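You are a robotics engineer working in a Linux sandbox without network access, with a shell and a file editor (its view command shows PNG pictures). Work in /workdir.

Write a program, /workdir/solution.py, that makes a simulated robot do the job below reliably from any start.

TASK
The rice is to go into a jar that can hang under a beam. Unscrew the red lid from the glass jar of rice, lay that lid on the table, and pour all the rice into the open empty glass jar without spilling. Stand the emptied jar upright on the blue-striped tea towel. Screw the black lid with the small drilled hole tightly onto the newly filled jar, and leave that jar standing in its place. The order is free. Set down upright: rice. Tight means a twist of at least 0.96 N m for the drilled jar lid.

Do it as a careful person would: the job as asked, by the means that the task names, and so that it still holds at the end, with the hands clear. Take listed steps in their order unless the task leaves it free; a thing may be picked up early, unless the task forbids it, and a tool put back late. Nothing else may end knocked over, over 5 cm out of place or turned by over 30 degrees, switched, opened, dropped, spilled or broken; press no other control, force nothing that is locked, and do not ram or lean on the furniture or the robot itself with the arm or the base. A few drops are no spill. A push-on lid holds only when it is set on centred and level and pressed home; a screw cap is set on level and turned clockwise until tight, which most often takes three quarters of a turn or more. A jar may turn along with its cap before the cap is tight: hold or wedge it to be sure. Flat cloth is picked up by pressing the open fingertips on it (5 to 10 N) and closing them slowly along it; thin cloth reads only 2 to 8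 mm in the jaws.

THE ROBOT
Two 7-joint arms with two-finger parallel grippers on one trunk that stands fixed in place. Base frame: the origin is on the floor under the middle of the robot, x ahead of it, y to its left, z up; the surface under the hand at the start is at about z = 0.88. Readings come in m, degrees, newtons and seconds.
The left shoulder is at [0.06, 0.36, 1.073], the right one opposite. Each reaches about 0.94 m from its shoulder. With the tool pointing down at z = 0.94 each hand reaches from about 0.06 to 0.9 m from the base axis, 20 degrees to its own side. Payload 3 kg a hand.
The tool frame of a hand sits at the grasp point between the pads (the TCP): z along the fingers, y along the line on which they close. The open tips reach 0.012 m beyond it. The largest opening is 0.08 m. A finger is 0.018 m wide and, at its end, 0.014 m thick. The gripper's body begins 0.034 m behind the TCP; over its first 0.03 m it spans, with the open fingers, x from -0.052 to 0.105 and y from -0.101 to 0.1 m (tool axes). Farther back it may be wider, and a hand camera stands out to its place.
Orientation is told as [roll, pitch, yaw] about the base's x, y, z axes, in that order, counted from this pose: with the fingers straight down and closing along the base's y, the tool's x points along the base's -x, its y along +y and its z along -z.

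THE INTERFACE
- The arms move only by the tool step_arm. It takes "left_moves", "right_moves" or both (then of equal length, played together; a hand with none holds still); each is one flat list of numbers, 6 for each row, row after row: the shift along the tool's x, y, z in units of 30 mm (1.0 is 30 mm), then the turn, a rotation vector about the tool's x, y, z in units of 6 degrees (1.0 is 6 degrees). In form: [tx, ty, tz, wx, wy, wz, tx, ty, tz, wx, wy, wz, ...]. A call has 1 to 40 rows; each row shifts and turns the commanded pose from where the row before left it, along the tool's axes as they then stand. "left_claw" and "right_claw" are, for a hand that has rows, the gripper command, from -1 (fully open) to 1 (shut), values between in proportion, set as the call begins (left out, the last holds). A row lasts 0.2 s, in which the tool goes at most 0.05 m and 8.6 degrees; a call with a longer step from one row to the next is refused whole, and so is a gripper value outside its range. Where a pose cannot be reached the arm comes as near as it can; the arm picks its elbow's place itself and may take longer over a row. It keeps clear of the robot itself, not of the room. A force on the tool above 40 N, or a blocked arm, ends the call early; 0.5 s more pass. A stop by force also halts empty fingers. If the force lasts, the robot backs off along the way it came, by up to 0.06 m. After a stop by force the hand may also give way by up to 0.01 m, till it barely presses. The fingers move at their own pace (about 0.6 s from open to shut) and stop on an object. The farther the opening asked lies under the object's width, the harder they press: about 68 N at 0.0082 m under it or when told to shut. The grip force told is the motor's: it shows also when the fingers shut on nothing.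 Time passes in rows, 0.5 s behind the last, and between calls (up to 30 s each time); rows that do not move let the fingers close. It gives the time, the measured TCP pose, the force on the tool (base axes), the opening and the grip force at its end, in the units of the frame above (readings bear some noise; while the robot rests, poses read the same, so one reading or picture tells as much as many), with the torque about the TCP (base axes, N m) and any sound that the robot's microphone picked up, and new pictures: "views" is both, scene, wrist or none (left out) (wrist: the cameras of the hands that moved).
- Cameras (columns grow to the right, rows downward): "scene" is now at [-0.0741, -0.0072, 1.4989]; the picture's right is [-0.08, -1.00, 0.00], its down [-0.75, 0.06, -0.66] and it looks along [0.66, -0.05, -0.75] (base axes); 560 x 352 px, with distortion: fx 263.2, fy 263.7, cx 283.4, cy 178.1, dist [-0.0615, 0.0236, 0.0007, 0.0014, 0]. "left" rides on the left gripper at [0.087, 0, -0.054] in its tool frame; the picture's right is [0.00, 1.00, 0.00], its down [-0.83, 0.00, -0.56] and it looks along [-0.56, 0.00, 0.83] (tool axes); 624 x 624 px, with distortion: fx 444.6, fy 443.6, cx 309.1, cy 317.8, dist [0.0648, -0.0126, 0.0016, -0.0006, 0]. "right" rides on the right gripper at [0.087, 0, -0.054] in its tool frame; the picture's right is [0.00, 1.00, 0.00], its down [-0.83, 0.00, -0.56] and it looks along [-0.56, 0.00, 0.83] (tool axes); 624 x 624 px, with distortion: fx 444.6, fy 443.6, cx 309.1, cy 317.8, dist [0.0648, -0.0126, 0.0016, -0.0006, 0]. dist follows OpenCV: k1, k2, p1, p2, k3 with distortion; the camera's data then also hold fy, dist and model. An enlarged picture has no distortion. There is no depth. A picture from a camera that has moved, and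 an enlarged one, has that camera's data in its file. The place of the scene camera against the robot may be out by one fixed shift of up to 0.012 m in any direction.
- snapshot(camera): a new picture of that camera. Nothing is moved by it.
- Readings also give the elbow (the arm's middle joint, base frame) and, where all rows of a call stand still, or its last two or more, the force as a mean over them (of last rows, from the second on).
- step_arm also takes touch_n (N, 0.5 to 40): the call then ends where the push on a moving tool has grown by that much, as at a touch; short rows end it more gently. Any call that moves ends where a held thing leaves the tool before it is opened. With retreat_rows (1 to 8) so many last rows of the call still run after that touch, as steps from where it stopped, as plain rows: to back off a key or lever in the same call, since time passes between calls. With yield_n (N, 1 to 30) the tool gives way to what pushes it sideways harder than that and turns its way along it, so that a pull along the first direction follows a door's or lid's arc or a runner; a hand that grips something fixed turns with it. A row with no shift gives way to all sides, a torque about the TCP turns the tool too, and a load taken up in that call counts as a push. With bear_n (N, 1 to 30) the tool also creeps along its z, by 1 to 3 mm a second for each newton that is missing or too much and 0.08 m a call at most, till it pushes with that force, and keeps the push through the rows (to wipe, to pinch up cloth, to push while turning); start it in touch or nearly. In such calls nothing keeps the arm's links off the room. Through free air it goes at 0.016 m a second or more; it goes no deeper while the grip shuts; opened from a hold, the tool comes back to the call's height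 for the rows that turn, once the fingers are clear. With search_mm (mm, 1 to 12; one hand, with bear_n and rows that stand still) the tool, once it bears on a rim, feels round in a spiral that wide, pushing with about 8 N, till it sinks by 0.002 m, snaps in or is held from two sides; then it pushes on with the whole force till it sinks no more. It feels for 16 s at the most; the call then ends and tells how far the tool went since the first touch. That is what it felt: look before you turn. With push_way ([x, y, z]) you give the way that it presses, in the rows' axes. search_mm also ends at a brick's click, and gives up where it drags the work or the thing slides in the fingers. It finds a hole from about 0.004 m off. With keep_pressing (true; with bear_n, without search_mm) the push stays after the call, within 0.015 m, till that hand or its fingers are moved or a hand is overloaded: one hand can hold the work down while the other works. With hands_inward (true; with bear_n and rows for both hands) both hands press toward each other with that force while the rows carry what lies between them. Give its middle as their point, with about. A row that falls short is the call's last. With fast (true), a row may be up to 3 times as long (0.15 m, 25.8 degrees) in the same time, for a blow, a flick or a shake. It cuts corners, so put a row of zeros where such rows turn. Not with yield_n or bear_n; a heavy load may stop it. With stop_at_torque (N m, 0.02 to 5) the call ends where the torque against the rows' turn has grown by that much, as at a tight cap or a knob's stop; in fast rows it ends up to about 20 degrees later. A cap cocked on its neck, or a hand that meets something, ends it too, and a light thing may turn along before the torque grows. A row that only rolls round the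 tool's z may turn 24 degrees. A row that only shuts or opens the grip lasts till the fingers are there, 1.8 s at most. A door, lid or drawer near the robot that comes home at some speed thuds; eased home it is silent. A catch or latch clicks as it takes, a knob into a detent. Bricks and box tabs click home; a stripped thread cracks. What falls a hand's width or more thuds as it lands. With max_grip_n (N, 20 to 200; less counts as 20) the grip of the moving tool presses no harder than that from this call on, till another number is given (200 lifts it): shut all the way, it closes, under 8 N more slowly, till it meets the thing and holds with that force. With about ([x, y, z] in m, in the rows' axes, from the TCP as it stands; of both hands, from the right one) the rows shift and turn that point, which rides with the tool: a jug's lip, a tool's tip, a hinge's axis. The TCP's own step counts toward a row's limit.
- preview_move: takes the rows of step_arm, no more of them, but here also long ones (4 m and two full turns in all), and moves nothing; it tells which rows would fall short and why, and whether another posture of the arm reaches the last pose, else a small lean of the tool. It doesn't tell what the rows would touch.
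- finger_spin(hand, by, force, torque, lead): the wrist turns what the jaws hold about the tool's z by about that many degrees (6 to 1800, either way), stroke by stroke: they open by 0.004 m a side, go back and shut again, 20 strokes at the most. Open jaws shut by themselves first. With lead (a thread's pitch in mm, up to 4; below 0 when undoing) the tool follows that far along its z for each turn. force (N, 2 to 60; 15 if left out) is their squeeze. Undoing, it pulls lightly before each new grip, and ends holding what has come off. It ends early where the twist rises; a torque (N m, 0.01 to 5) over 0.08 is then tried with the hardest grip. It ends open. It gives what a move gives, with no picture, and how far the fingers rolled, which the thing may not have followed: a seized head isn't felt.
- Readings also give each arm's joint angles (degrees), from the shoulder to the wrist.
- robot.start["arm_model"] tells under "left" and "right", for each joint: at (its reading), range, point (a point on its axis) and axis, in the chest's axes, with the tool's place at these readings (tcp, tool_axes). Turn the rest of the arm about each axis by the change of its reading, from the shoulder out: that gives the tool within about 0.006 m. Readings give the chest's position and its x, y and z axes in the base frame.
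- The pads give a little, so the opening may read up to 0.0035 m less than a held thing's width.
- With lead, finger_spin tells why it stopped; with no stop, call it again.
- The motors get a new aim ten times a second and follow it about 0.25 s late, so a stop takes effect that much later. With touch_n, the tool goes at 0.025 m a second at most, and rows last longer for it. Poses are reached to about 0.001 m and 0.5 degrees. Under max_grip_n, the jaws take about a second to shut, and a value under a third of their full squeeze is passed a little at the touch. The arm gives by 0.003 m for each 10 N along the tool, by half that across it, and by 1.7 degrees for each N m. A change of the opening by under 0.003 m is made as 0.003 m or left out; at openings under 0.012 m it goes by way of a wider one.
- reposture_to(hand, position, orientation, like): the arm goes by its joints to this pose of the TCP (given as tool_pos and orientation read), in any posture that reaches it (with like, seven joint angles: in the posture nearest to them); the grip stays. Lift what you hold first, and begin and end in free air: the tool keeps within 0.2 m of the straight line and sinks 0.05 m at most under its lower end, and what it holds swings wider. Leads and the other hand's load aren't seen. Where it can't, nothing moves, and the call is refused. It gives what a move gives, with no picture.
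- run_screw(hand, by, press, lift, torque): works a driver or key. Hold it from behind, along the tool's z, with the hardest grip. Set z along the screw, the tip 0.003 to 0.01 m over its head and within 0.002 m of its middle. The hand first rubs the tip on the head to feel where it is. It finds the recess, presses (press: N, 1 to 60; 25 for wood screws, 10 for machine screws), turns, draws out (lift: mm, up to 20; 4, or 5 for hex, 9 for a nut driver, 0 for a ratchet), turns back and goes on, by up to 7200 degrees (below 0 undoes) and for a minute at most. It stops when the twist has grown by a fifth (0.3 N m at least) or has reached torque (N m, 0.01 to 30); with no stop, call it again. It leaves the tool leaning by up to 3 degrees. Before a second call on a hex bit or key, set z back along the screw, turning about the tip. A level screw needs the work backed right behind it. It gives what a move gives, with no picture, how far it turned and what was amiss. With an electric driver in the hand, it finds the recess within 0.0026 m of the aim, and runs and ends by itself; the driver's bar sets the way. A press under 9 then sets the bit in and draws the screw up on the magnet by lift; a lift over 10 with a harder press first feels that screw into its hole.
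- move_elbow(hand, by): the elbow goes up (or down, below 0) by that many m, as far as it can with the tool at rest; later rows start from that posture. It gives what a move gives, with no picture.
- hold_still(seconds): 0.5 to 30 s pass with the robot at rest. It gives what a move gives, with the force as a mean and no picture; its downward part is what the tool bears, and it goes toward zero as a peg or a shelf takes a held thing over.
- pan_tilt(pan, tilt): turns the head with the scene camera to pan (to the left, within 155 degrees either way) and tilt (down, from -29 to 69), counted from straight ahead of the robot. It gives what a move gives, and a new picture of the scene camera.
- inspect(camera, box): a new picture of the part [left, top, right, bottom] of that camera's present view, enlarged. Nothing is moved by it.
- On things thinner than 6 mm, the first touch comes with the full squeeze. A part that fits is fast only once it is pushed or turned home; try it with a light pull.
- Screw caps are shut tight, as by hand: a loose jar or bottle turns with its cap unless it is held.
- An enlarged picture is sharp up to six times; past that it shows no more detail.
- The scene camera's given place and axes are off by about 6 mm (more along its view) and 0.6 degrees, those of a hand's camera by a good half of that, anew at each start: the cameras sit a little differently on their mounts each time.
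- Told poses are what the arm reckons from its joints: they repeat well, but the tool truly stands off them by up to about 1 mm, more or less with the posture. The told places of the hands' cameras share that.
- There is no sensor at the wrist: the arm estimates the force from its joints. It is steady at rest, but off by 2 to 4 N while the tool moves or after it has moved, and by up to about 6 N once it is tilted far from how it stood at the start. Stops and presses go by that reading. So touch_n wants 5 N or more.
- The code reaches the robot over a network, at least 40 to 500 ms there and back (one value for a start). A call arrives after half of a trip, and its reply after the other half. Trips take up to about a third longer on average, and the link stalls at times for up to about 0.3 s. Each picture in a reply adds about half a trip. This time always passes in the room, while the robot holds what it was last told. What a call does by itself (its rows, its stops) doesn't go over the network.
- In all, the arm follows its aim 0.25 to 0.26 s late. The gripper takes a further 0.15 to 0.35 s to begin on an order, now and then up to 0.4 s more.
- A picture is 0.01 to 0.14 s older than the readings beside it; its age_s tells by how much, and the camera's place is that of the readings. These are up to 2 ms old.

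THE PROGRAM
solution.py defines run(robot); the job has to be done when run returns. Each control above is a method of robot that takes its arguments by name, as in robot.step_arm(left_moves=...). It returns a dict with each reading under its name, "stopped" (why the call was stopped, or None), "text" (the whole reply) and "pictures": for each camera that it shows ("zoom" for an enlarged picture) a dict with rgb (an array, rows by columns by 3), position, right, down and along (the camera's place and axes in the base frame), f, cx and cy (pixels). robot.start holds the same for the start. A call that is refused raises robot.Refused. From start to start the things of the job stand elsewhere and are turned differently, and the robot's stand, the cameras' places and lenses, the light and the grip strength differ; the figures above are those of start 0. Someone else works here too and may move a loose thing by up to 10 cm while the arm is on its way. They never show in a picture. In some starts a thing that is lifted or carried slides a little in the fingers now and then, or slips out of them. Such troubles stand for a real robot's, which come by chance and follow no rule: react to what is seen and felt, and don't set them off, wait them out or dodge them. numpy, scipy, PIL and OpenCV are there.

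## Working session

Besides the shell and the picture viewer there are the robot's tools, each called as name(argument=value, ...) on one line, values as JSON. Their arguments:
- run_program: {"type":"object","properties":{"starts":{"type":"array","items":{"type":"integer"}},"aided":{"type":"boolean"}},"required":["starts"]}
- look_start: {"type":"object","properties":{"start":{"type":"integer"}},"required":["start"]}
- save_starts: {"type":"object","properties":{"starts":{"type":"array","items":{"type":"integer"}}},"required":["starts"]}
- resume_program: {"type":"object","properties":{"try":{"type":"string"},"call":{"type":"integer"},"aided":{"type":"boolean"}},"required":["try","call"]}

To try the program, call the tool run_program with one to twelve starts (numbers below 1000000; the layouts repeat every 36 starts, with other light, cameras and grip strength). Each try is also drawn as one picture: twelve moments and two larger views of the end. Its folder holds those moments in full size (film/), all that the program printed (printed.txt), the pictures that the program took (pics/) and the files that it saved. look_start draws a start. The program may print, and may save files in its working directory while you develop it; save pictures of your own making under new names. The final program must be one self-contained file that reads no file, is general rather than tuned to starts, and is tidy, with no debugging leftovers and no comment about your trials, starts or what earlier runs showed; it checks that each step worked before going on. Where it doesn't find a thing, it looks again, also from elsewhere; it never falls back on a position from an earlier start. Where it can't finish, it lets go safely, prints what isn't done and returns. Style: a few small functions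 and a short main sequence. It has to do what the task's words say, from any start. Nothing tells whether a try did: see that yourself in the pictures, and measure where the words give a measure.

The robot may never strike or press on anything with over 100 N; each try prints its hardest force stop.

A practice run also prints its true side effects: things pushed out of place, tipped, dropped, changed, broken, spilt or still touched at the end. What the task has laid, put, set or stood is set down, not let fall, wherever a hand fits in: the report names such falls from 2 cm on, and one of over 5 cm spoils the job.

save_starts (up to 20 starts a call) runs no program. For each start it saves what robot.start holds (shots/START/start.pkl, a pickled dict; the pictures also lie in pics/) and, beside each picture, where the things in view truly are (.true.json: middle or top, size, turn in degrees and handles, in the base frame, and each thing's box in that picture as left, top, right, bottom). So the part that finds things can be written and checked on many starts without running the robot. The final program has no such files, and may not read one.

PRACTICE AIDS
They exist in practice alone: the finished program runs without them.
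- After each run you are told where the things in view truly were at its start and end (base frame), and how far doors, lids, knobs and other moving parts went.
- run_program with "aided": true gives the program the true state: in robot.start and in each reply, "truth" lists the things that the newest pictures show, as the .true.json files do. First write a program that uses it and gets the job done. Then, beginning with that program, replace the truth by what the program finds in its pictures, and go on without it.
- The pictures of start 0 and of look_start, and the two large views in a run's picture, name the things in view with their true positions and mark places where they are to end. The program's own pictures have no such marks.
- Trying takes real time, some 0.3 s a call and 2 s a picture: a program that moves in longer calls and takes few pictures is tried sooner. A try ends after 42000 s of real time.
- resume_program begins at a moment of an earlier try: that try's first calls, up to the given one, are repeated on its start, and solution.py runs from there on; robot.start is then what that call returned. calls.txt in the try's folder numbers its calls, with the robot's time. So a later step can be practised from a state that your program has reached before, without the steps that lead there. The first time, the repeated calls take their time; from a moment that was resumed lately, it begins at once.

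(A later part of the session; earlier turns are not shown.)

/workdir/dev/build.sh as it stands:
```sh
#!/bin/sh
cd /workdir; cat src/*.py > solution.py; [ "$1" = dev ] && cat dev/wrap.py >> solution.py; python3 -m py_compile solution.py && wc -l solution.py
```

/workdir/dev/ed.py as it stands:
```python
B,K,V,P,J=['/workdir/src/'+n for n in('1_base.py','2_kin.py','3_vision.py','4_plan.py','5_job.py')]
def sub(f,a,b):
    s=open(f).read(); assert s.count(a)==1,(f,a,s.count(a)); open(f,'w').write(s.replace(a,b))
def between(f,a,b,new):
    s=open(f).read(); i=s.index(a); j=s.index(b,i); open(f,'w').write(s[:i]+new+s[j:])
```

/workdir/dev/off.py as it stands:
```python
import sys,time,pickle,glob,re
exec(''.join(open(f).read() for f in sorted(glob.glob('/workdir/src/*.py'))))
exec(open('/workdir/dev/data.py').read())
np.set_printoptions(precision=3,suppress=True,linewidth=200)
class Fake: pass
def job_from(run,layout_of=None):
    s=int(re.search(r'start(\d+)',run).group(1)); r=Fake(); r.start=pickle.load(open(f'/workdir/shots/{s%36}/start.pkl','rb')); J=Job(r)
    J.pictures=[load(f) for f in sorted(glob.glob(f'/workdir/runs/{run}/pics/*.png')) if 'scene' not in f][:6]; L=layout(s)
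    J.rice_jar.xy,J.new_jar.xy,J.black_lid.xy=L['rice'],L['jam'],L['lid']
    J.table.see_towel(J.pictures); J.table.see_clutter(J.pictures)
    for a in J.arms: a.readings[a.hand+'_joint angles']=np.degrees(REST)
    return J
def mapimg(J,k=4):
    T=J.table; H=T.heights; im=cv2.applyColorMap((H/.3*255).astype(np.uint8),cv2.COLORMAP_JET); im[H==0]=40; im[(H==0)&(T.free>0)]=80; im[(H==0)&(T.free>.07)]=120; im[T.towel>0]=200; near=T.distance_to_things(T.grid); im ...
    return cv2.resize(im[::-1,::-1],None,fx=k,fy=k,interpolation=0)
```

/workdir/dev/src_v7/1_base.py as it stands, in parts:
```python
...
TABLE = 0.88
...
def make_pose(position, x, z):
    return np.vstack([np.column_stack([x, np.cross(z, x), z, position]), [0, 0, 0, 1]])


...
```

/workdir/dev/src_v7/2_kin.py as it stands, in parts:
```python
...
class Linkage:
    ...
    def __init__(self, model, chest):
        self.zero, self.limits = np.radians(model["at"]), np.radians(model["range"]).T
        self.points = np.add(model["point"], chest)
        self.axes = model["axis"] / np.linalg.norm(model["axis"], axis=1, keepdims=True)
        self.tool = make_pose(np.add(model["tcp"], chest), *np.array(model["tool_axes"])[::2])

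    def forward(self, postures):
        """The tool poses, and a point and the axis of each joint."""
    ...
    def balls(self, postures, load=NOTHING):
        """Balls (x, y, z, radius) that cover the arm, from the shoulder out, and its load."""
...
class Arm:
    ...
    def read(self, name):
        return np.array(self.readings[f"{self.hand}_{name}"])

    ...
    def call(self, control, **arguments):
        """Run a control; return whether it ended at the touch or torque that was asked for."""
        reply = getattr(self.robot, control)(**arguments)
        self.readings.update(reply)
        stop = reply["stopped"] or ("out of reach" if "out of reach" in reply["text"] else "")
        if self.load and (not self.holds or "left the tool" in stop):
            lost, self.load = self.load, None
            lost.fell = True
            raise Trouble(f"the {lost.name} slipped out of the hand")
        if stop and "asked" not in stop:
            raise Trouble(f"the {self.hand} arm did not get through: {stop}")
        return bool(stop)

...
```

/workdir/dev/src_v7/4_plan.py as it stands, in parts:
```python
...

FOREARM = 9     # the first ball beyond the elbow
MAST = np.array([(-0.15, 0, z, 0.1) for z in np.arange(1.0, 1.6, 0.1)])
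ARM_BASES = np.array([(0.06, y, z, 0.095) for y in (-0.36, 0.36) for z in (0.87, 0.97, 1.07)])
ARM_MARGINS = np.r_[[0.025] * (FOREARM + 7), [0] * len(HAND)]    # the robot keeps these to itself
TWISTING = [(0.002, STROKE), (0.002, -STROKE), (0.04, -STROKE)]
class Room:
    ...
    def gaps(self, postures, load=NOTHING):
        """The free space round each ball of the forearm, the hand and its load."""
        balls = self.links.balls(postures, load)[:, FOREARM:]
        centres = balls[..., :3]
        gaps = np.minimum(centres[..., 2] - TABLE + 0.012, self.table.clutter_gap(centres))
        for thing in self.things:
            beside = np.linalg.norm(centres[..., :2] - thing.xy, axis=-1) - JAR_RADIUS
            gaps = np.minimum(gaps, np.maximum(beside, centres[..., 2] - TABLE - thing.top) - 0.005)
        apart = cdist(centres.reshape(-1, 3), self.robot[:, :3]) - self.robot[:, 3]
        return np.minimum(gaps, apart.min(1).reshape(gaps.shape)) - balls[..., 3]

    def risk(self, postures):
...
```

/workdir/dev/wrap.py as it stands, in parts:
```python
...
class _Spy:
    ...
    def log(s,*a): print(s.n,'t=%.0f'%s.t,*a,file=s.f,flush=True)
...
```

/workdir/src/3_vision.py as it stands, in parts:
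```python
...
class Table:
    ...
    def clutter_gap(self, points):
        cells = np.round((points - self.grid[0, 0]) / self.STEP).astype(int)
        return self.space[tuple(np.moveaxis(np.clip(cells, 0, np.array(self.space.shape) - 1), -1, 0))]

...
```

```bash
cd /workdir && python3 - <<'E'
exec(open('/workdir/dev/ed.py').read())
sub(P,'''FOREARM = 9     # the first ball beyond the elbow
''','''FOREARM, GRIPPER = 9, 16    # the first ball beyond the elbow, and the first beyond the wrist
''')
sub(P,"[0.025] * (FOREARM + 7)","[0.025] * GRIPPER")
sub(P,'''        gaps = np.minimum(centres[..., 2] - TABLE + 0.012, self.table.clutter_gap(centres))
''','''        gaps = centres[..., 2] - TABLE - 0.008
        gaps[:, GRIPPER - FOREARM:] += 0.02     # the fingers and their load go down to the table
        gaps = np.minimum(gaps, self.table.clutter_gap(centres))
''')
sub(P,'''        return np.minimum(gaps, apart.min(1).reshape(gaps.shape)) - balls[..., 3]
''','''        gaps = np.minimum(gaps, apart.min(1).reshape(gaps.shape)) - balls[..., 3]
        for blocked in self.links.blocked:
            gaps[:, 0] = np.minimum(gaps[:, 0], 0.1 * (np.linalg.norm(postures - blocked, axis=1) - 0.25))
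        return gaps
''')
sub(K,'''        self.tool = make_pose(np.add(model["tcp"], chest), *np.array(model["tool_axes"])[::2])
''','''        self.tool = make_pose(np.add(model["tcp"], chest), *np.array(model["tool_axes"])[::2])
        self.blocked = []       # postures in which the arm met something
''')
sub(K,'''        if stop and "asked" not in stop:
''','''        if "blocked" in stop:
            self.links.blocked.append(self.posture)
        if stop and "asked" not in stop:
''')
E
export OMP_NUM_THREADS=1 OPENBLAS_NUM_THREADS=1; (python3 dev/plan_all.py $(seq 0 17) > dev/pa1.txt 2>&1 & python3 dev/plan_all.py $(seq 18 35) > dev/pa2.txt 2>&1; wait); cat dev/pa1.txt dev/pa2.txt > dev/pa_new.txt; paste -d'\n' dev/pa_old.txt dev/pa_new.txt | grep -E "^( 3| 5|13|18|20|28|29|30|35|26) "; grep -c MOVE dev/pa_old.txt dev/pa_new.txt
```

```text
 3  | l az  -14 52.5 (12) low 0.013  | l az    0 11.2 (12) low 0.050
 3  | l az  -14 53.9 (12) low 0.021  | l az    0 11.2 (12) low 0.050
 5  | l az  -30 58.2 (12) low 0.044  | l az   14 11.3 (17) low 0.057
 5  | l az  -30 58.4 (12) low 0.044  | l az   14 11.3 (17) low 0.057
13  MOVE0 | l az    0 49.0 (24) low 0.058  | r az   90 11.0 (24) low 0.033
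13  MOVE0 | l az    0 49.1 (24) low 0.058  | r az   75 11.1 (24) low 0.052
18  | r az    0 57.8 (12) low 0.070  MOVE0 | r az  105 11.0 (24) low 0.040
18  | r az    0 58.0 (12) low 0.070  MOVE0 | r az   90 11.1 (24) low 0.051
20  | l az  -30 57.6 (12) low 0.010  | l az   14 11.3 (21) low 0.054
20  | l az  -30 58.4 (12) low 0.049  | l az   14 11.4 (21) low 0.054
26  MOVE0 | r az  -14 59.8 (1) low 0.079  | l az   29 11.9 (24) low 0.068
26  MOVE0 | r az  -14 59.8 (1) low 0.079  | l az   29 11.9 (24) low 0.068
28  | l az   14 53.2 (10) low -0.008  | r az  119 11.0 (24) low 0.050
28  | l az    0 55.9 (5) low 0.017  | r az  119 11.1 (24) low 0.050
29  | l az  -14 61.0 (2) low 0.048  | l az   29 11.7 (24) low 0.058
29  | l az  -14 61.0 (2) low 0.048  | l az   29 11.7 (24) low 0.058
30  MOVE7 | NONE  | l az   14 11.9 (18) low 0.052
30  MOVE7 | NONE  | l az   14 11.9 (18) low 0.052
35  MOVE0 | l az    0 56.9 (1) low 0.055  | l az -105 12.4 (24) low 0.083
35  MOVE0 | l az    0 57.1 (1) low 0.056  | l az -105 12.4 (24) low 0.083
dev/pa_old.txt:11
dev/pa_new.txt:11
```

```bash
cd /workdir && cp -r src dev/src_v8 && dev/build.sh dev && python3 dev/sum.py 048_start172 048_start219 048_start208 048_start157 048_start162 | cut -c1-200; cat dev/left.py; python3 dev/left.py runs/048_start172 runs/048_start219 runs/048_start208 runs/048_start157 runs/048_start162; grep -c hold_still runs/048*/calls.jsonl
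```

```text
1334 solution.py
== 048_start157 ['244', 't=496']
  cam ['[ 0.5993 -1.9929 -0.    ]', '[-2.1891 -0.5318 -4.    ]'] min match 0.56 errs 1 1 0 0 1 1 0 1 1 1 1 2 4 0 0 1
  slips -2,0.0/-0,0 -2,0.0/-1,-0 -2,0.0/-1,-1 -2,0.0/-1,-0 -2,0.0/-1,-1 -2,0.0/-1,0 -2,0.0/-1,-0
   79 t=124 shift rice jar  
   230 t=471    right [0.6631, -0.0596, 1.0069] F [0.9, 0.6, -0.9] Tz 0.08 -0.15 w 0.0664 g 62.2 ight hand): the torque grew by the amount asked; the commanded pose is now t
== 048_start162 ['259', 't=578']
  cam ['[ 0.5702 -2.2642 -2.    ]', '[-2.3083 -1.5199  6.    ]'] min match 0.49 errs 1 0 2 2 0 0 1 5 1 1 2 0 1 2 2 1 1 1
  slips -2,0.0/-0,0 -2,0.0/-1,0 -2,0.0/-1,0 -2,0.0/-1,-0 -2,0.0/-1,0 -2,0.0/-1,-0 -2,0.0/-1,0
   81 t=141 shift second jar  
   192 t=435    left [0.5511, -0.0827, 1.0136] F [2.6, 0.9, 8.4] Tz 0.01 -0.05 w 0.0662 g 67.6  lid -45.0 [0.551, -0.084, 1.005] jar -151.0
   225 t=510    right [0.5523, -0.0809, 1.0074] F [-0.5, -1.1, 0.2] Tz 0.04 0.24 w 0.0664 g 65.1 ight hand): the torque grew by the amount asked; the commanded pose is now t
   240 t=537 shift second jar  
== 048_start172 ['249', 't=468']
  cam ['[  5.0161   2.4815 -10.    ]', '[ 3.2917 -0.8909  2.    ]'] min match 0.55 errs 2 1 0 0 1 1 1 1 0 1 1 2 0 0 1
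  slips -2,0.0/-1,-0 -2,0.0/-0,0 -2,0.0/-1,0 0,0.0/-0,0 -2,0.0/-0,1 -2,0.0/-0,0 -2,0.0/-1,0 -2,0.0/-1,0 -2,0.0/0,-0 -2,0.0/-1,0 -2,0.0/-1,-0 -2,0.0/-0,-0 -2,0.0/-0,0 -2,0.0/-1,0
   232 t=440    left [0.4502, -0.0677, 1.0073] F [-2.1, 0.1, 0.8] Tz 0.02 -0.23 w 0.0679 g 68.0 eft hand): the torque grew by the amount asked; the commanded pose is now the
== 048_start208 ['254', 't=470']
  cam ['[-3.9765 -1.6     2.    ]', '[-0.5561 -1.9493  6.    ]'] min match 0.57 errs 1 1 1 1 1 0 1 1 2 1 1 2 1 1 1
  slips -4,0.0/-1,0 -4,0.0/-1,0 -4,0.0/-2,-0 -2,0.0/-2,-0 -4,0.0/-2,-0 -2,0.0/-3,0 -4,0.0/-3,0 -4,0.0/-1,0 -4,0.0/-1,0 -2,0.0/-1,0 -2,0.0/-2,-0 -4,0.0/-2,-0 -4,0.0/-3,0 -2,0.0/-2,-0
   237 t=440    left [0.4512, -0.0682, 1.0071] F [-3.8, 0.1, -0.1] Tz -0.12 0.04 w 0.0683 g 68.1 eft hand): the torque grew by the amount asked; the commanded pose is now th
== 048_start219 ['256', 't=536']
  cam ['[-0.4184  0.8988 -0.    ]', '[ 0.9702  0.8293 -8.    ]'] min match 0.63 errs 2 1 0 1 1 1 1 1 0 2 1 2 2 2 1
  slips 0,0.0/-0,0 0,0.0/-0,0 0,0.0/0,-0 0,0.0/0,0 0,0.0/-0,-0 0,0.0/-0,0 0,0.0/0,-0 0,0.0/-1,0 0,0.0/0,0 0,0.0/0,-0 0,0.0/-0,-0 0,0.0/-0,0 0,0.0/-0,-0 0,0.0/0,0
   242 t=510    right [0.6592, -0.1045, 1.0075] F [-1.3, 0.3, 0.8] Tz -0.06 -0.05 w 0.068 g 67.9 ight hand): the torque grew by the amount asked; the commanded pose is now t
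"""crop of the emptied jar on the towel for each run given"""
import sys,json,glob,os,re,numpy as np
from PIL import Image,ImageDraw
ims=[]
for run in sys.argv[1:]:
    log=open(f'runs/{run}/log.txt').read()
    C=[json.loads(l) for l in open(f'runs/{run}/calls.jsonl')]
    pics=sorted(glob.glob(f'runs/{run}/pics/*_left.png')+glob.glob(f'runs/{run}/pics/*_right.png'))
    pics=[p for p in pics if not os.path.basename(p).startswith('000')]
    snaps=[c for c in C if c['name']=='snapshot']
    m=re.search(r'stand_on_towel.*?\n(\d+) t=\d+ +look \w+ rice jar \[ *(\S+) +([^\s\]]+)',log,re.S)
    if not m: continue
    i=[c['n'] for c in snaps].index(int(m[1])); p=pics[i]; d=json.load(open(p[:-4]+'.json'))
    d=d.get('camera',d) if isinstance(d.get('camera'),dict) else d
    r=np.array([float(m[2]),float(m[3]),.91])-d['position']; u=d['cx']+d['f']*(r@d['right'])/(r@d['along']); v=d['cy']+d['f']*(r@d['down'])/(r@d['along'])
    im=Image.open(p).convert('RGB').crop((int(u-100),int(v-60),int(u+100),int(v+140))).resize((440,440),Image.LANCZOS); ImageDraw.Draw(im).text((3,3),run,fill='yellow'); ims.append(im)
n=min(4,len(ims)); o=Image.new('RGB',(440*n,440*((len(ims)+n-1)//n)))
for i,m in enumerate(ims): o.paste(m,(i%n*440,i//n*440))
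o.save('dev/v.png')
runs/048_start157/calls.jsonl:1
runs/048_start162/calls.jsonl:1
runs/048_start172/calls.jsonl:2
runs/048_start183/calls.jsonl:0
runs/048_start208/calls.jsonl:2
runs/048_start219/calls.jsonl:2Traceback (most recent call last):
  File "/workdir/dev/left.py", line 6, in <module>
    log=open(f'runs/{run}/log.txt').read()
        ~~~~^^^^^^^^^^^^^^^^^^^^^^^
FileNotFoundError: [Errno 2] No such file or directory: 'runs/runs/048_start172/log.txt'
```

View /workdir/dev/v.png

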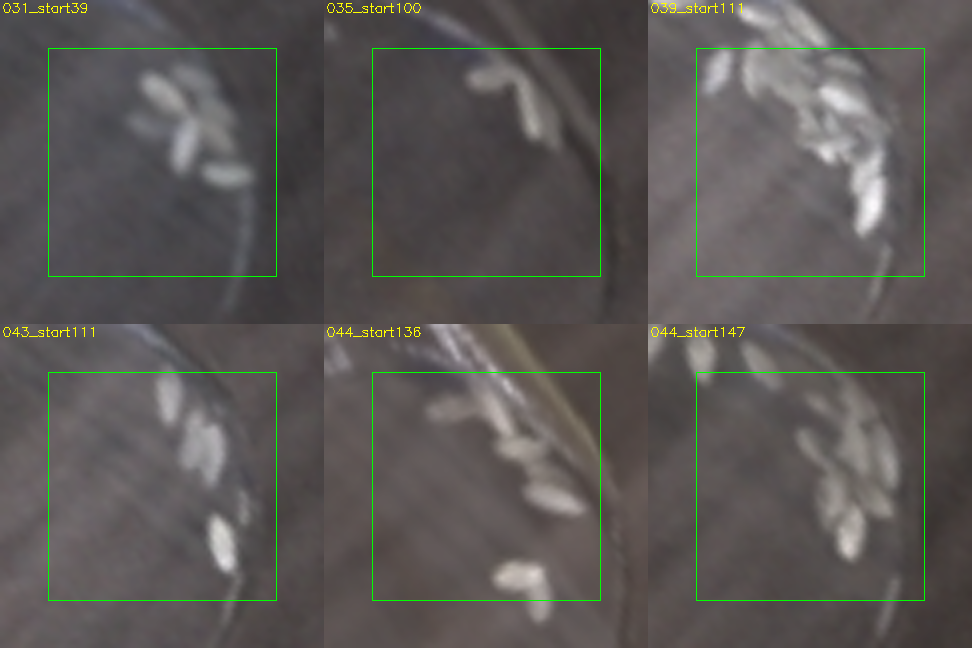

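run_program(starts=[183,244,200,174,179,170,173,161], aided=true)

```text
start 183: the program ran to its end; ended at 534 s after 257 calls; force stops 0; side effects: none; picture: runs/049_start183/film.png
truly, at the start (base frame, m): rice jar middle [0.702, -0.281, 0.942], turned 102.0 degrees; jam jar middle [0.662, -0.106, 0.942], turned 85.0 degrees; tea towel middle [0.617, 0.404, 0.881], its own corners [[0.395, 0.366, 0.882], [0.566, 0.193, 0.881], [0.827, 0.442, 0.882], [0.657, 0.615, 0.882]], 100% lying open; jar lid middle [0.702, -0.281, 1.001], turned 102.0 degrees
truly, at the end (base frame, m): rice jar middle [0.614, 0.413, 0.943], turned -169.0 degrees; jam jar middle [0.658, -0.102, 0.942], turned 90.0 degrees; tea towel middle [0.617, 0.404, 0.881], its own corners [[0.395, 0.366, 0.882], [0.566, 0.193, 0.881], [0.827, 0.442, 0.882], [0.657, 0.615, 0.882]], 100% lying open
truly, parts that move: drill driver chuck turns from 0 (shut) to 360 (open) degrees: 0 at the start, 0 to 0 on the way, 0 at the end; drill driver trigger slides from 0 (shut) to 9 (open) mm: -0 at the start, -0 to -0 on the way, -0 at the end; gear slider slides from 0 (shut) to 10 (open) mm: 0 at the start, 0 to 0 on the way, 0 at the end; drill driver direction switch slides from -4 (shut) to 4 (open) mm: 4 at the start, 4 to 4 on the way, 4 at the end; drill driver battery release turns from 0 (shut) to 10 (open) degrees: -0 at the start, -0 to -0 on the way, -0 at the end
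Done.

start 244: the program ran to its end; ended at 445 s after 233 calls; force stops 0; side effects: none; picture: runs/049_start244/film.png
truly, at the start (base frame, m): rice jar middle [0.608, -0.266, 0.942], turned 58.0 degrees; jam jar middle [0.45, -0.067, 0.942], turned 101.0 degrees; tea towel middle [0.546, 0.404, 0.881], its own corners [[0.325, 0.366, 0.882], [0.495, 0.192, 0.881], [0.757, 0.441, 0.882], [0.587, 0.615, 0.882]], 100% lying open; jar lid middle [0.608, -0.266, 1.001], turned 58.0 degrees
truly, at the end (base frame, m): rice jar middle [0.537, 0.417, 0.943], turned 148.0 degrees; jam jar middle [0.449, -0.066, 0.942], turned 98.0 degrees; tea towel middle [0.546, 0.404, 0.881], its own corners [[0.325, 0.366, 0.882], [0.495, 0.192, 0.881], [0.757, 0.441, 0.882], [0.587, 0.615, 0.882]], 100% lying open
truly, parts that move: drill driver chuck turns from 0 (shut) to 360 (open) degrees: 0 at the start, 0 to 0 on the way, 0 at the end; drill driver trigger slides from 0 (shut) to 9 (open) mm: -0 at the start, -0 to -0 on the way, -0 at the end; gear slider slides from 0 (shut) to 10 (open) mm: 0 at the start, 0 to 0 on the way, 0 at the end; drill driver direction switch slides from -4 (shut) to 4 (open) mm: 4 at the start, 4 to 4 on the way, 4 at the end; drill driver battery release turns from 0 (shut) to 10 (open) degrees: -0 at the start, -0 to -0 on the way, -0 at the end
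Done.

start 200: the program ran to its end; ended at 481 s after 249 calls; force stops 0; side effects: none; picture: runs/049_start200/film.png
truly, at the start (base frame, m): rice jar middle [0.466, -0.343, 0.942], turned 27.0 degrees; jam jar middle [0.494, -0.016, 0.942], turned 42.0 degrees; tea towel middle [0.722, 0.2, 0.881], its own corners [[0.538, 0.329, 0.882], [0.536, 0.086, 0.881], [0.897, 0.077, 0.882], [0.9, 0.32, 0.882]], 100% lying open; jar lid middle [0.466, -0.343, 1.001], turned 27.0 degrees; drill driver chuck middle [0.663, -0.505, 1.098], turned to 0.0 degrees (shut 0.0, open 360.0); drill driver trigger middle [0.63, -0.563, 1.043], slid to -0.0 (shut 0.0, open 0.009); drill driver middle [0.61, -0.586, 1.017], turned 55.0 degrees; timber block middle [0.59, -0.21, 0.902], turned -86.0 degrees; wood screw middle [0.564, -0.399, 0.887], turned 16.0 degrees; wood screw middle [0.553, -0.4, 0.887], turned -29.0 degrees; wood screw middle [0.579, -0.4, 0.887], turned -19.0 degrees; wood screw middle [0.597, -0.399, 0.887], turned 166.0 degrees; screw tin middle [0.58, -0.4, 0.888], turned -90.0 degrees; wood screw middle [0.607, -0.4, 0.887], turned -149.0 degrees
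truly, at the end (base frame, m): rice jar middle [0.675, 0.203, 0.943], turned 88.0 degrees; jam jar middle [0.491, -0.015, 0.942], turned 41.0 degrees; tea towel middle [0.722, 0.2, 0.881], its own corners [[0.538, 0.329, 0.882], [0.536, 0.086, 0.881], [0.897, 0.077, 0.882], [0.9, 0.32, 0.882]], 100% lying open; gear slider middle [0.614, -0.59, 1.133], slid to 0.0 (shut 0.0, open 0.01); drill driver chuck middle [0.663, -0.505, 1.098], turned to 0.0 degrees (shut 0.0, open 360.0); drill driver direction switch middle [0.618, -0.576, 1.062], slid to 0.004 (shut -0.004, open 0.004); drill driver middle [0.61, -0.586, 1.017], turned 55.0 degrees
truly, parts that move: drill driver chuck turns from 0 (shut) to 360 (open) degrees: 0 at the start, 0 to 0 on the way, 0 at the end; drill driver trigger slides from 0 (shut) to 9 (open) mm: -0 at the start, -0 to -0 on the way, -0 at the end; drill driver battery release turns from 0 (shut) to 10 (open) degrees: -0 at the start, -0 to -0 on the way, -0 at the end; gear slider slides from 0 (shut) to 10 (open) mm: 0 at the start, 0 to 0 on the way, 0 at the end; drill driver direction switch slides from -4 (shut) to 4 (open) mm: 4 at the start, 4 to 4 on the way, 4 at the end
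Done.

start 174: the program ran to its end; ended at 499 s after 254 calls; force stops 0; side effects: rice jar tipped; rice jar was dropped, not set down; picture: runs/049_start174/film.png
truly, at the start (base frame, m): rice jar middle [0.34, -0.375, 0.942], turned 53.0 degrees; jam jar middle [0.456, -0.042, 0.942], turned -81.0 degrees; tea towel middle [0.672, 0.149, 0.881], its own corners [[0.488, 0.279, 0.882], [0.486, 0.036, 0.881], [0.847, 0.027, 0.882], [0.85, 0.27, 0.882]], 100% lying open; drill driver chuck middle [0.613, -0.555, 1.098], turned to 0.0 degrees (shut 0.0, open 360.0); gear slider middle [0.564, -0.641, 1.133], slid to 0.0 (shut 0.0, open 0.01); jar lid middle [0.34, -0.375, 1.001], turned 53.0 degrees; drill driver direction switch middle [0.567, -0.626, 1.062], slid to 0.004 (shut -0.004, open 0.004); drilled jar lid middle [0.34, 0.09, 0.885], turned -90.0 degrees; drill driver trigger middle [0.58, -0.613, 1.043], slid to -0.0 (shut 0.0, open 0.009)
truly, at the end (base frame, m): rice jar middle [0.42, -0.314, 0.916], turned 123.0 degrees; jam jar middle [0.456, -0.042, 0.942], turned -81.0 degrees; tea towel middle [0.672, 0.149, 0.881], its own corners [[0.488, 0.279, 0.882], [0.486, 0.036, 0.881], [0.847, 0.027, 0.882], [0.85, 0.27, 0.882]], 100% lying open; gear slider middle [0.564, -0.641, 1.133], slid to 0.0 (shut 0.0, open 0.01); drill driver chuck middle [0.613, -0.555, 1.098], turned to 0.0 degrees (shut 0.0, open 360.0); drill driver direction switch middle [0.567, -0.626, 1.062], slid to 0.004 (shut -0.004, open 0.004); drill driver middle [0.56, -0.636, 1.017], turned 55.0 degrees; drill driver trigger middle [0.58, -0.613, 1.043], slid to -0.0 (shut 0.0, open 0.009); drill driver battery release middle [0.602,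 -0.574, 0.91], turned to -0.0 degrees (shut 0.0, open 10.0); battery pack middle [0.574, -0.623, 0.906], turned 53.0 degrees
truly, parts that move: drill driver chuck turns from 0 (shut) to 360 (open) degrees: 0 at the start, 0 to 0 on the way, 0 at the end; gear slider slides from 0 (shut) to 10 (open) mm: 0 at the start, 0 to 0 on the way, 0 at the end; drill driver direction switch slides from -4 (shut) to 4 (open) mm: 4 at the start, 4 to 4 on the way, 4 at the end; drill driver trigger slides from 0 (shut) to 9 (open) mm: -0 at the start, -0 to -0 on the way, -0 at the end; drill driver battery release turns from 0 (shut) to 10 (open) degrees: -0 at the start, -0 to -0 on the way, -0 at the end
While unscrewing the red lid and laying it down: the rice jar slipped out of the hand.
While unscrewing the red lid and laying it down: the rice jar is not where it was.
While unscrewing the red lid and laying it down: the rice jar has moved.
While unscrewing the red lid and laying it down: the right hand shut on nothing.
While unscrewing the red lid and laying it down: the right hand shut on nothing.
Not done: unscrewing the red lid and laying it down; pouring the rice; standing the emptied jar on the towel; setting the black lid on; tightening the black lid; leaving the filled jar in its place

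start 179: the program ran to its end; ended at 582 s after 261 calls; force stops 0; side effects: none; picture: runs/049_start179/film.png
truly, at the start (base frame, m): rice jar middle [0.232, 0.044, 0.942], turned -164.0 degrees; jam jar middle [0.44, 0.068, 0.942], turned 80.0 degrees; tea towel middle [0.672, 0.2, 0.881], its own corners [[0.488, 0.329, 0.882], [0.486, 0.086, 0.881], [0.847, 0.077, 0.882], [0.85, 0.32, 0.882]], 100% lying open; jar lid middle [0.232, 0.044, 1.001], turned -164.0 degrees; timber block middle [0.54, -0.21, 0.902], turned -86.0 degrees
truly, at the end (base frame, m): rice jar middle [0.671, 0.214, 0.943], turned -103.0 degrees; jam jar middle [0.439, 0.067, 0.942], turned 78.0 degrees; tea towel middle [0.672, 0.2, 0.881], its own corners [[0.488, 0.329, 0.882], [0.486, 0.086, 0.881], [0.847, 0.077, 0.882], [0.85, 0.32, 0.882]], 100% lying open; gear slider middle [0.564, -0.59, 1.133], slid to 0.0 (shut 0.0, open 0.01); drill driver chuck middle [0.613, -0.505, 1.098], turned to 0.0 degrees (shut 0.0, open 360.0); drill driver direction switch middle [0.568, -0.576, 1.062], slid to 0.004 (shut -0.004, open 0.004); drill driver middle [0.56, -0.586, 1.017], turned 55.0 degrees; drill driver trigger middle [0.58, -0.563, 1.043], slid to -0.0 (shut 0.0, open 0.009); battery pack middle [0.574, -0.573, 0.906], turned 53.0 degrees; drill driver battery release middle [0.602, -0.524, 0.91], turned to -0.0 degrees (shut 0.0, open 10.0)
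truly, parts that move: drill driver chuck turns from 0 (shut) to 360 (open) degrees: 0 at the start, 0 to 0 on the way, 0 at the end; drill driver direction switch slides from -4 (shut) to 4 (open) mm: 4 at the start, 4 to 4 on the way, 4 at the end; drill driver trigger slides from 0 (shut) to 9 (open) mm: -0 at the start, -0 to -0 on the way, -0 at the end; drill driver battery release turns from 0 (shut) to 10 (open) degrees: -0 at the start, -0 to -0 on the way, -0 at the end; gear slider slides from 0 (shut) to 10 (open) mm: 0 at the start, 0 to 0 on the way, 0 at the end
Done.

start 170: the program ran to its end; ended at 469 s after 232 calls; force stops 0; side effects: none; picture: runs/049_start170/film.png
truly, at the start (base frame, m): rice jar middle [0.252, -0.206, 0.942], turned -98.0 degrees; jam jar middle [0.382, 0.126, 0.942], turned -112.0 degrees; tea towel middle [0.672, 0.299, 0.881], its own corners [[0.488, 0.429, 0.882], [0.486, 0.186, 0.881], [0.847, 0.177, 0.882], [0.85, 0.42, 0.882]], 100% lying open; drill driver chuck middle [0.613, -0.405, 1.098], turned to 0.0 degrees (shut 0.0, open 360.0); gear slider middle [0.564, -0.491, 1.133], slid to 0.0 (shut 0.0, open 0.01); drill driver direction switch middle [0.567, -0.476, 1.062], slid to 0.004 (shut -0.004, open 0.004); drill driver trigger middle [0.58, -0.463, 1.043], slid to -0.0 (shut 0.0, open 0.009); timber block middle [0.54, -0.11, 0.902], turned -86.0 degrees; drill driver middle [0.56, -0.486, 1.017], turned 55.0 degrees; jar lid middle [0.252, -0.206, 1.001], turned -98.0 degrees; wood screw middle [0.546, -0.299, 0.887], turned 166.0 degrees; wood screw middle [0.514, -0.3, 0.887], turned 16.0 degrees; wood screw middle [0.557, -0.301, 0.887], turned -149.0 degrees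; wood screw middle [0.528, -0.301, 0.887], turned -19.0 degrees; screw tin middle [0.53, -0.3, 0.888], turned -90.0 degrees; wood screw middle [0.503, -0.3, 0.887], turned -29.0 degrees
truly, at the end (base frame, m): rice jar middle [0.673, 0.32, 0.943], turned -38.0 degrees; jam jar middle [0.382, 0.126, 0.942], turned -115.0 degrees; tea towel middle [0.672, 0.299, 0.881], its own corners [[0.488, 0.429, 0.882], [0.486, 0.186, 0.881], [0.847, 0.177, 0.882], [0.85, 0.42, 0.882]], 100% lying open; gear slider middle [0.564, -0.491, 1.133], slid to 0.0 (shut 0.0, open 0.01); drill driver direction switch middle [0.567, -0.476, 1.062], slid to 0.004 (shut -0.004, open 0.004); drill driver middle [0.56, -0.486, 1.017], turned 55.0 degrees; drill driver chuck middle [0.613, -0.405, 1.098], turned to 0.0 degrees (shut 0.0, open 360.0); drill driver trigger middle [0.58, -0.463, 1.043], slid to -0.0 (shut 0.0, open 0.009)
truly, parts that move: drill driver chuck turns from 0 (shut) to 360 (open) degrees: 0 at the start, 0 to 0 on the way, 0 at the end; gear slider slides from 0 (shut) to 10 (open) mm: 0 at the start, 0 to 0 on the way, 0 at the end; drill driver direction switch slides from -4 (shut) to 4 (open) mm: 4 at the start, 4 to 4 on the way, 4 at the end; drill driver trigger slides from 0 (shut) to 9 (open) mm: -0 at the start, -0 to -0 on the way, -0 at the end; drill driver battery release turns from 0 (shut) to 10 (open) degrees: -0 at the start, -0 to -0 on the way, -0 at the end
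Done.

start 173: the program ran to its end; ended at 451 s after 240 calls; force stops 0; side effects: none; picture: runs/049_start173/film.png
truly, at the start (base frame, m): rice jar middle [0.461, -0.192, 0.942], turned -172.0 degrees; jam jar middle [0.375, 0.03, 0.942], turned 78.0 degrees; tea towel middle [0.722, 0.199, 0.881], its own corners [[0.538, 0.329, 0.882], [0.536, 0.086, 0.881], [0.897, 0.077, 0.882], [0.9, 0.32, 0.882]], 100% lying open; jar lid middle [0.461, -0.192, 1.001], turned -172.0 degrees; drill driver chuck middle [0.663, -0.505, 1.098], turned to 0.0 degrees (shut 0.0, open 360.0); timber block middle [0.59, -0.21, 0.902], turned -86.0 degrees
truly, at the end (base frame, m): rice jar middle [0.729, 0.21, 0.944], turned -141.0 degrees; jam jar middle [0.373, 0.033, 0.942], turned 90.0 degrees; tea towel middle [0.722, 0.199, 0.881], its own corners [[0.538, 0.329, 0.882], [0.536, 0.086, 0.881], [0.897, 0.077, 0.882], [0.9, 0.32, 0.882]], 100% lying open; gear slider middle [0.614, -0.591, 1.133], slid to 0.0 (shut 0.0, open 0.01); drill driver chuck middle [0.663, -0.505, 1.098], turned to 0.0 degrees (shut 0.0, open 360.0); drill driver direction switch middle [0.617, -0.576, 1.062], slid to 0.004 (shut -0.004, open 0.004); drill driver middle [0.61, -0.586, 1.017], turned 55.0 degrees; drill driver trigger middle [0.63, -0.563, 1.043], slid to -0.0 (shut 0.0, open 0.009)
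truly, parts that move: drill driver chuck turns from 0 (shut) to 360 (open) degrees: 0 at the start, 0 to 0 on the way, 0 at the end; drill driver trigger slides from 0 (shut) to 9 (open) mm: -0 at the start, -0 to -0 on the way, -0 at the end; gear slider slides from 0 (shut) to 10 (open) mm: 0 at the start, 0 to 0 on the way, 0 at the end; drill driver direction switch slides from -4 (shut) to 4 (open) mm: 4 at the start, 4 to 4 on the way, 4 at the end; drill driver battery release turns from 0 (shut) to 10 (open) degrees: -0 at the start, -0 to -0 on the way, -0 at the end
Done.

start 161: the program ran to its end; ended at 563 s after 296 calls; force stops 0; side effects: none; picture: runs/049_start161/film.png
truly, at the start (base frame, m): rice jar middle [0.403, -0.368, 0.942], turned -1.0 degrees; jam jar middle [0.34, 0.026, 0.942], turned 84.0 degrees; tea towel middle [0.672, 0.199, 0.881], its own corners [[0.488, 0.329, 0.882], [0.486, 0.086, 0.881], [0.847, 0.077, 0.882], [0.85, 0.32, 0.882]], 100% lying open; jar lid middle [0.403, -0.368, 1.001], turned -1.0 degrees; drill driver chuck middle [0.613, -0.505, 1.098], turned to 0.0 degrees (shut 0.0, open 360.0); drill driver trigger middle [0.58, -0.563, 1.043], slid to -0.0 (shut 0.0, open 0.009); drill driver middle [0.56, -0.586, 1.017], turned 55.0 degrees; timber block middle [0.54, -0.21, 0.902], turned -86.0 degrees; wood screw middle [0.514, -0.4, 0.887], turned 16.0 degrees; wood screw middle [0.503, -0.4, 0.887], turned -29.0 degrees; wood screw middle [0.546, -0.399, 0.887], turned 166.0 degrees; wood screw middle [0.528, -0.401, 0.887], turned -19.0 degrees; screw tin middle [0.53, -0.4, 0.888], turned -90.0 degrees; wood screw middle [0.557, -0.401, 0.887], turned -149.0 degrees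; cross screwdriver middle [0.67, -0.4, 0.895], turned -82.0 degrees; drill driver battery release middle [0.602, -0.524, 0.91], turned to -0.0 degrees (shut 0.0, open 10.0)
truly, at the end (base frame, m): rice jar middle [0.677, 0.208, 0.943], turned 21.0 degrees; jam jar middle [0.338, 0.027, 0.942], turned 82.0 degrees; tea towel middle [0.672, 0.199, 0.881], its own corners [[0.488, 0.329, 0.882], [0.486, 0.086, 0.881], [0.847, 0.077, 0.882], [0.849, 0.32, 0.882]], 100% lying open; gear slider middle [0.564, -0.591, 1.133], slid to 0.0 (shut 0.0, open 0.01); drill driver chuck middle [0.613, -0.505, 1.098], turned to 0.0 degrees (shut 0.0, open 360.0); drill driver middle [0.56, -0.586, 1.017], turned 55.0 degrees; drill driver trigger middle [0.58, -0.563, 1.043], slid to -0.0 (shut 0.0, open 0.009); battery pack middle [0.574, -0.573, 0.906], turned 53.0 degrees
truly, parts that move: drill driver chuck turns from 0 (shut) to 360 (open) degrees: 0 at the start, 0 to 0 on the way, 0 at the end; drill driver trigger slides from 0 (shut) to 9 (open) mm: -0 at the start, -0 to -0 on the way, -0 at the end; drill driver battery release turns from 0 (shut) to 10 (open) degrees: -0 at the start, -0 to -0 on the way, -0 at the end; gear slider slides from 0 (shut) to 10 (open) mm: 0 at the start, 0 to 0 on the way, 0 at the end; drill driver direction switch slides from -4 (shut) to 4 (open) mm: 4 at the start, 4 to 4 on the way, 4 at the end
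While pouring the rice: there was no clear way to pour from that place.
Done.
```

```bash
cd /workdir && grep -n "" runs/049_start174/log.txt | sed -n '/open_jar/,$p' | cut -c1-230 | head -70
```

```text
16:93 t=145 open_jar
17:93 t=145 is_capped rice jar red lid
18:93 t=145 unscrew rice jar red lid
19:93 t=145 hold rice jar
20:93 t=145   plan_hold rice jar [ 0.3382 -0.3733] 0 [] 1s
21:93 t=145 relocate rice jar
22:93 t=145   plan_hold rice jar [ 0.4  -0.16] 0 [] 2s
23:93 t=145   plan_hold rice jar [ 0.35 -0.12] 0 [] 4s
24:93 t=145   plan_hold rice jar [ 0.32 -0.06] 0 [] 3s
25:93 t=145   plan_hold rice jar [ 0.34 -0.18] 0 [] 3s
26:93 t=145   plan_hold rice jar [ 0.42 -0.22] 0 [] 2s
27:93 t=145   plan_hold rice jar [ 0.29 -0.13] 0 [] 3s
28:93 t=145   plan_hold rice jar [ 0.26 -0.07] 0 [] 2s
29:93 t=145   plan_hold rice jar [ 0.59 -0.08] 12 [('left', -105, np.float64(39.8)), ('left', -105, np.float64(39.9))] 3s
30:93 t=145 shift rice jar  
31:98 t=177 pick right rice jar 
32:99 t=177   look right rice jar [ 0.3407 -0.3763] shift 3.9 match 0.72 err [ 0.7 -1.3] tool [1.3 0.7]
33:101 t=182    right {'touch_n': 8} [0.3412, -0.3769, 0.9969] F [-3.2, -2.6, -0.1] Tz 0.24 0.0 w 0.08 g 0.1 
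34:102 t=184 carry right 
35:103 t=187    moved rice jar [0.42, -0.314, 0.916] tilt 89 FREE (was [0.34, -0.375, 0.943])
36:103 t=187    moved jar lid [0.467, -0.278, 0.916] tilt 89 FREE (was [0.34, -0.375, 1.001])
37:103 t=187    right {} [0.3665, -0.346, 1.1474] F [-3.0, -2.0, 1.3] Tz 0.17 -0.05 w 0.002 g 0.0 ight hand): the held thing left the tool; the commanded pose is now the measured one
38:103 t=187   !! carry the rice jar slipped out of the hand 
39:103 t=187   !! shift the rice jar slipped out of the hand 
40:103 t=187   !! relocate the rice jar slipped out of the hand 
41:103 t=187   !! hold the rice jar slipped out of the hand 
42:103 t=187   !! unscrew the rice jar slipped out of the hand 
43:103 t=187   !! open_jar the rice jar slipped out of the hand 
44:103 t=187 withdraw
45:106 t=193 open_jar
46:106 t=193 is_capped rice jar red lid
47:106 t=193 survey
48:106 t=193 withdraw
49:130 t=226   !! look the rice jar is not where it was 0.21
50:134 t=230   !! look the rice jar is not where it was 0.23
51:142 t=242   !! look the rice jar is not where it was 0.20
52:142 t=242 survey
53:142 t=242 withdraw
54:172 t=286   look right rice jar [ 0.4807 -0.3995] shift 45.3 match 0.46 err [ 60.7 -85.5] tool [-104.4    9.9]
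55:172 t=286 unscrew rice jar red lid
56:172 t=286 hold rice jar
57:172 t=286   plan_hold rice jar [ 0.4807 -0.3995] 0 [] 0s
58:172 t=286 relocate rice jar
59:172 t=286   plan_hold rice jar [ 0.4  -0.16] 0 [] 2s
60:172 t=286   plan_hold rice jar [ 0.35 -0.12] 0 [] 4s
61:172 t=286   plan_hold rice jar [ 0.32 -0.06] 0 [] 3s
62:172 t=286   plan_hold rice jar [ 0.34 -0.18] 0 [] 2s
63:172 t=286   plan_hold rice jar [ 0.42 -0.22] 0 [] 2s
64:172 t=286   plan_hold rice jar [ 0.29 -0.13] 0 [] 3s
65:172 t=286   plan_hold rice jar [ 0.26 -0.07] 0 [] 2s
66:172 t=286   plan_hold rice jar [ 0.59 -0.08] 12 [('left', -105, np.float64(39.8)), ('left', -105, np.float64(39.9))] 3s
67:172 t=286 shift rice jar  
68:177 t=314 pick right rice jar 
69:178 t=314   !! look the rice jar is not where it was 0.44
70:178 t=314   !! pick the rice jar is not where it was 
71:178 t=314   !! shift the rice jar is not where it was 
72:178 t=314   !! relocate the rice jar is not where it was 
73:178 t=314   !! hold the rice jar is not where it was 
74:178 t=314   !! unscrew the rice jar is not where it was 
75:178 t=314   !! open_jar the rice jar is not where it was 
76:178 t=314 withdraw
77:180 t=318 open_jar
78:180 t=318 is_capped rice jar red lid
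79:180 t=318 survey
80:180 t=318 withdraw
81:206 t=352   !! look the rice jar is not where it was 0.29
82:210 t=359   !! look the rice jar is not where it was 0.22
83:216 t=366   look right rice jar [ 0.509  -0.4435] shift 59.3 match 0.48 err [  89.  -129.5] tool [-156.7   12.1]
84:216 t=366 unscrew rice jar red lid
85:216 t=366 hold rice jar
```

View /workdir/runs/049_start174/film.png

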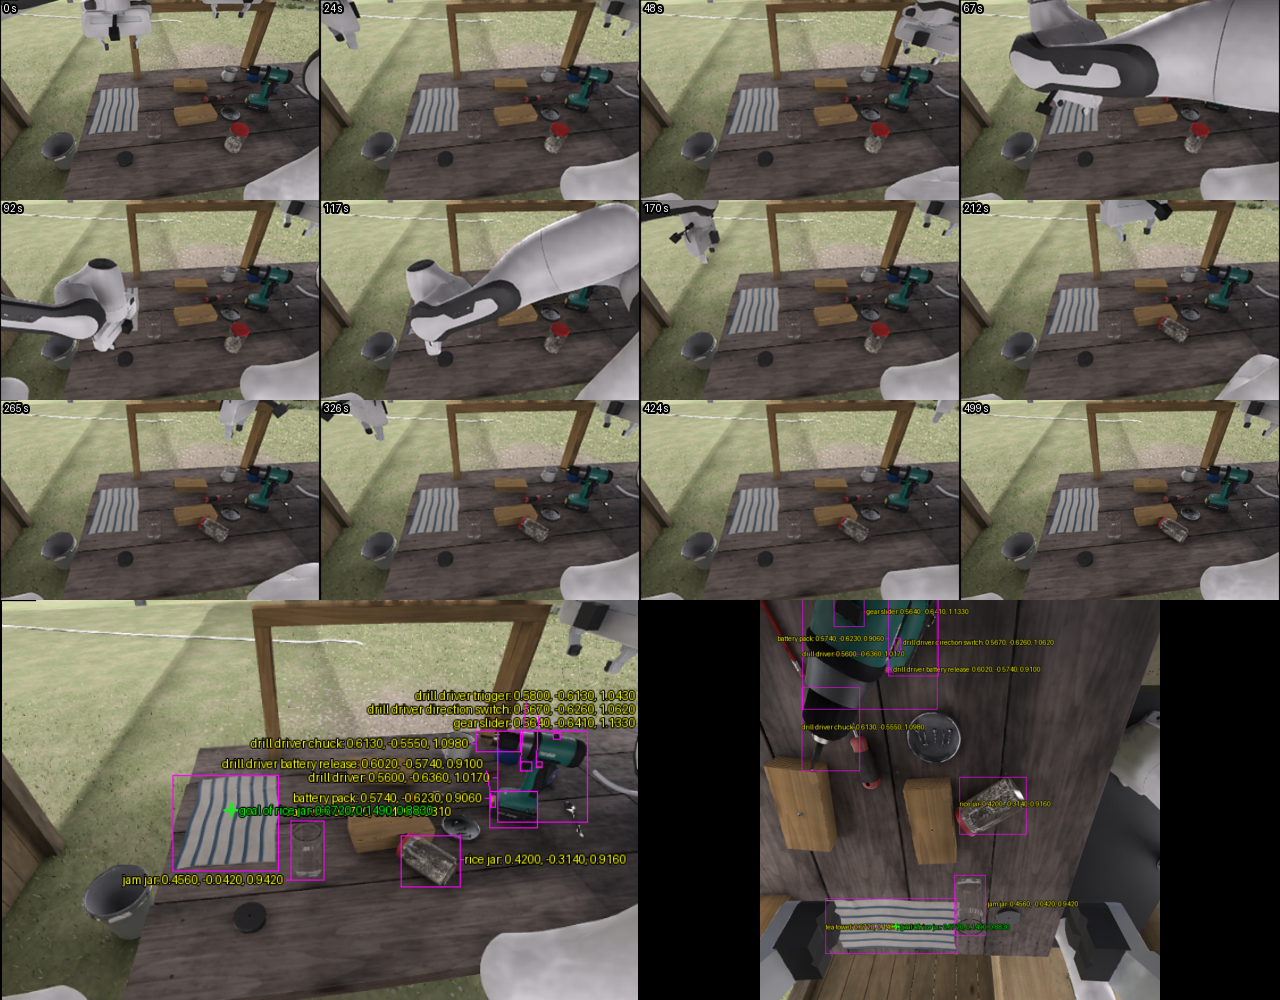

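```bash
cd /workdir && cat > dev/t22.py <<'E'
import glob,re,json,numpy as np
seen=set(); n=0; rel=0
for run in sorted(glob.glob('runs/0[234]*start*/log.txt')):
    L=open(run).read().split('\n'); st=re.search(r'start(\d+)',run)[1]
    if not any('look_round' in l for l in L): continue
    n+=1; new=st not in seen; seen.add(st)
    carries=[l for l in L if ' shift ' in l and 'look' not in l and '!!' not in l and 'jar' in l]
    for i,l in enumerate(L):
        if 'slipped out' in l and ('!!' not in L[i-1]):
            ctx=[x for x in L[max(0,i-6):i] if 'FREE' in x or 'held thing' in x]
            end=open(run.replace('log.txt','printed.txt')).read().strip().split('\n')[-1][:10]
            print(run[5:-8],'' if new else '(again)',l.split('!!')[1][:45],'|',[re.sub(r'.*moved |FREE.*','',x) if 'FREE' in x else re.search(r'\[.*?\]',x)[0] for x in ctx],end)
print(n,len(seen))
E
python3 dev/t22.py
```

```text
  File "/workdir/dev/t22.py", line 12, in <module>
    print(run[5:-8],'' if new else '(again)',l.split('!!')[1][:45],'|',[re.sub(r'.*moved |FREE.*','',x) if 'FREE' in x else re.search(r'\[.*?\]',x)[0] for x in ctx],end)
                                                                                                                            ~~~~~~~~~~~~~~~~~~~~~~~^^^
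TypeError: 'NoneType' object is not subscriptable
```

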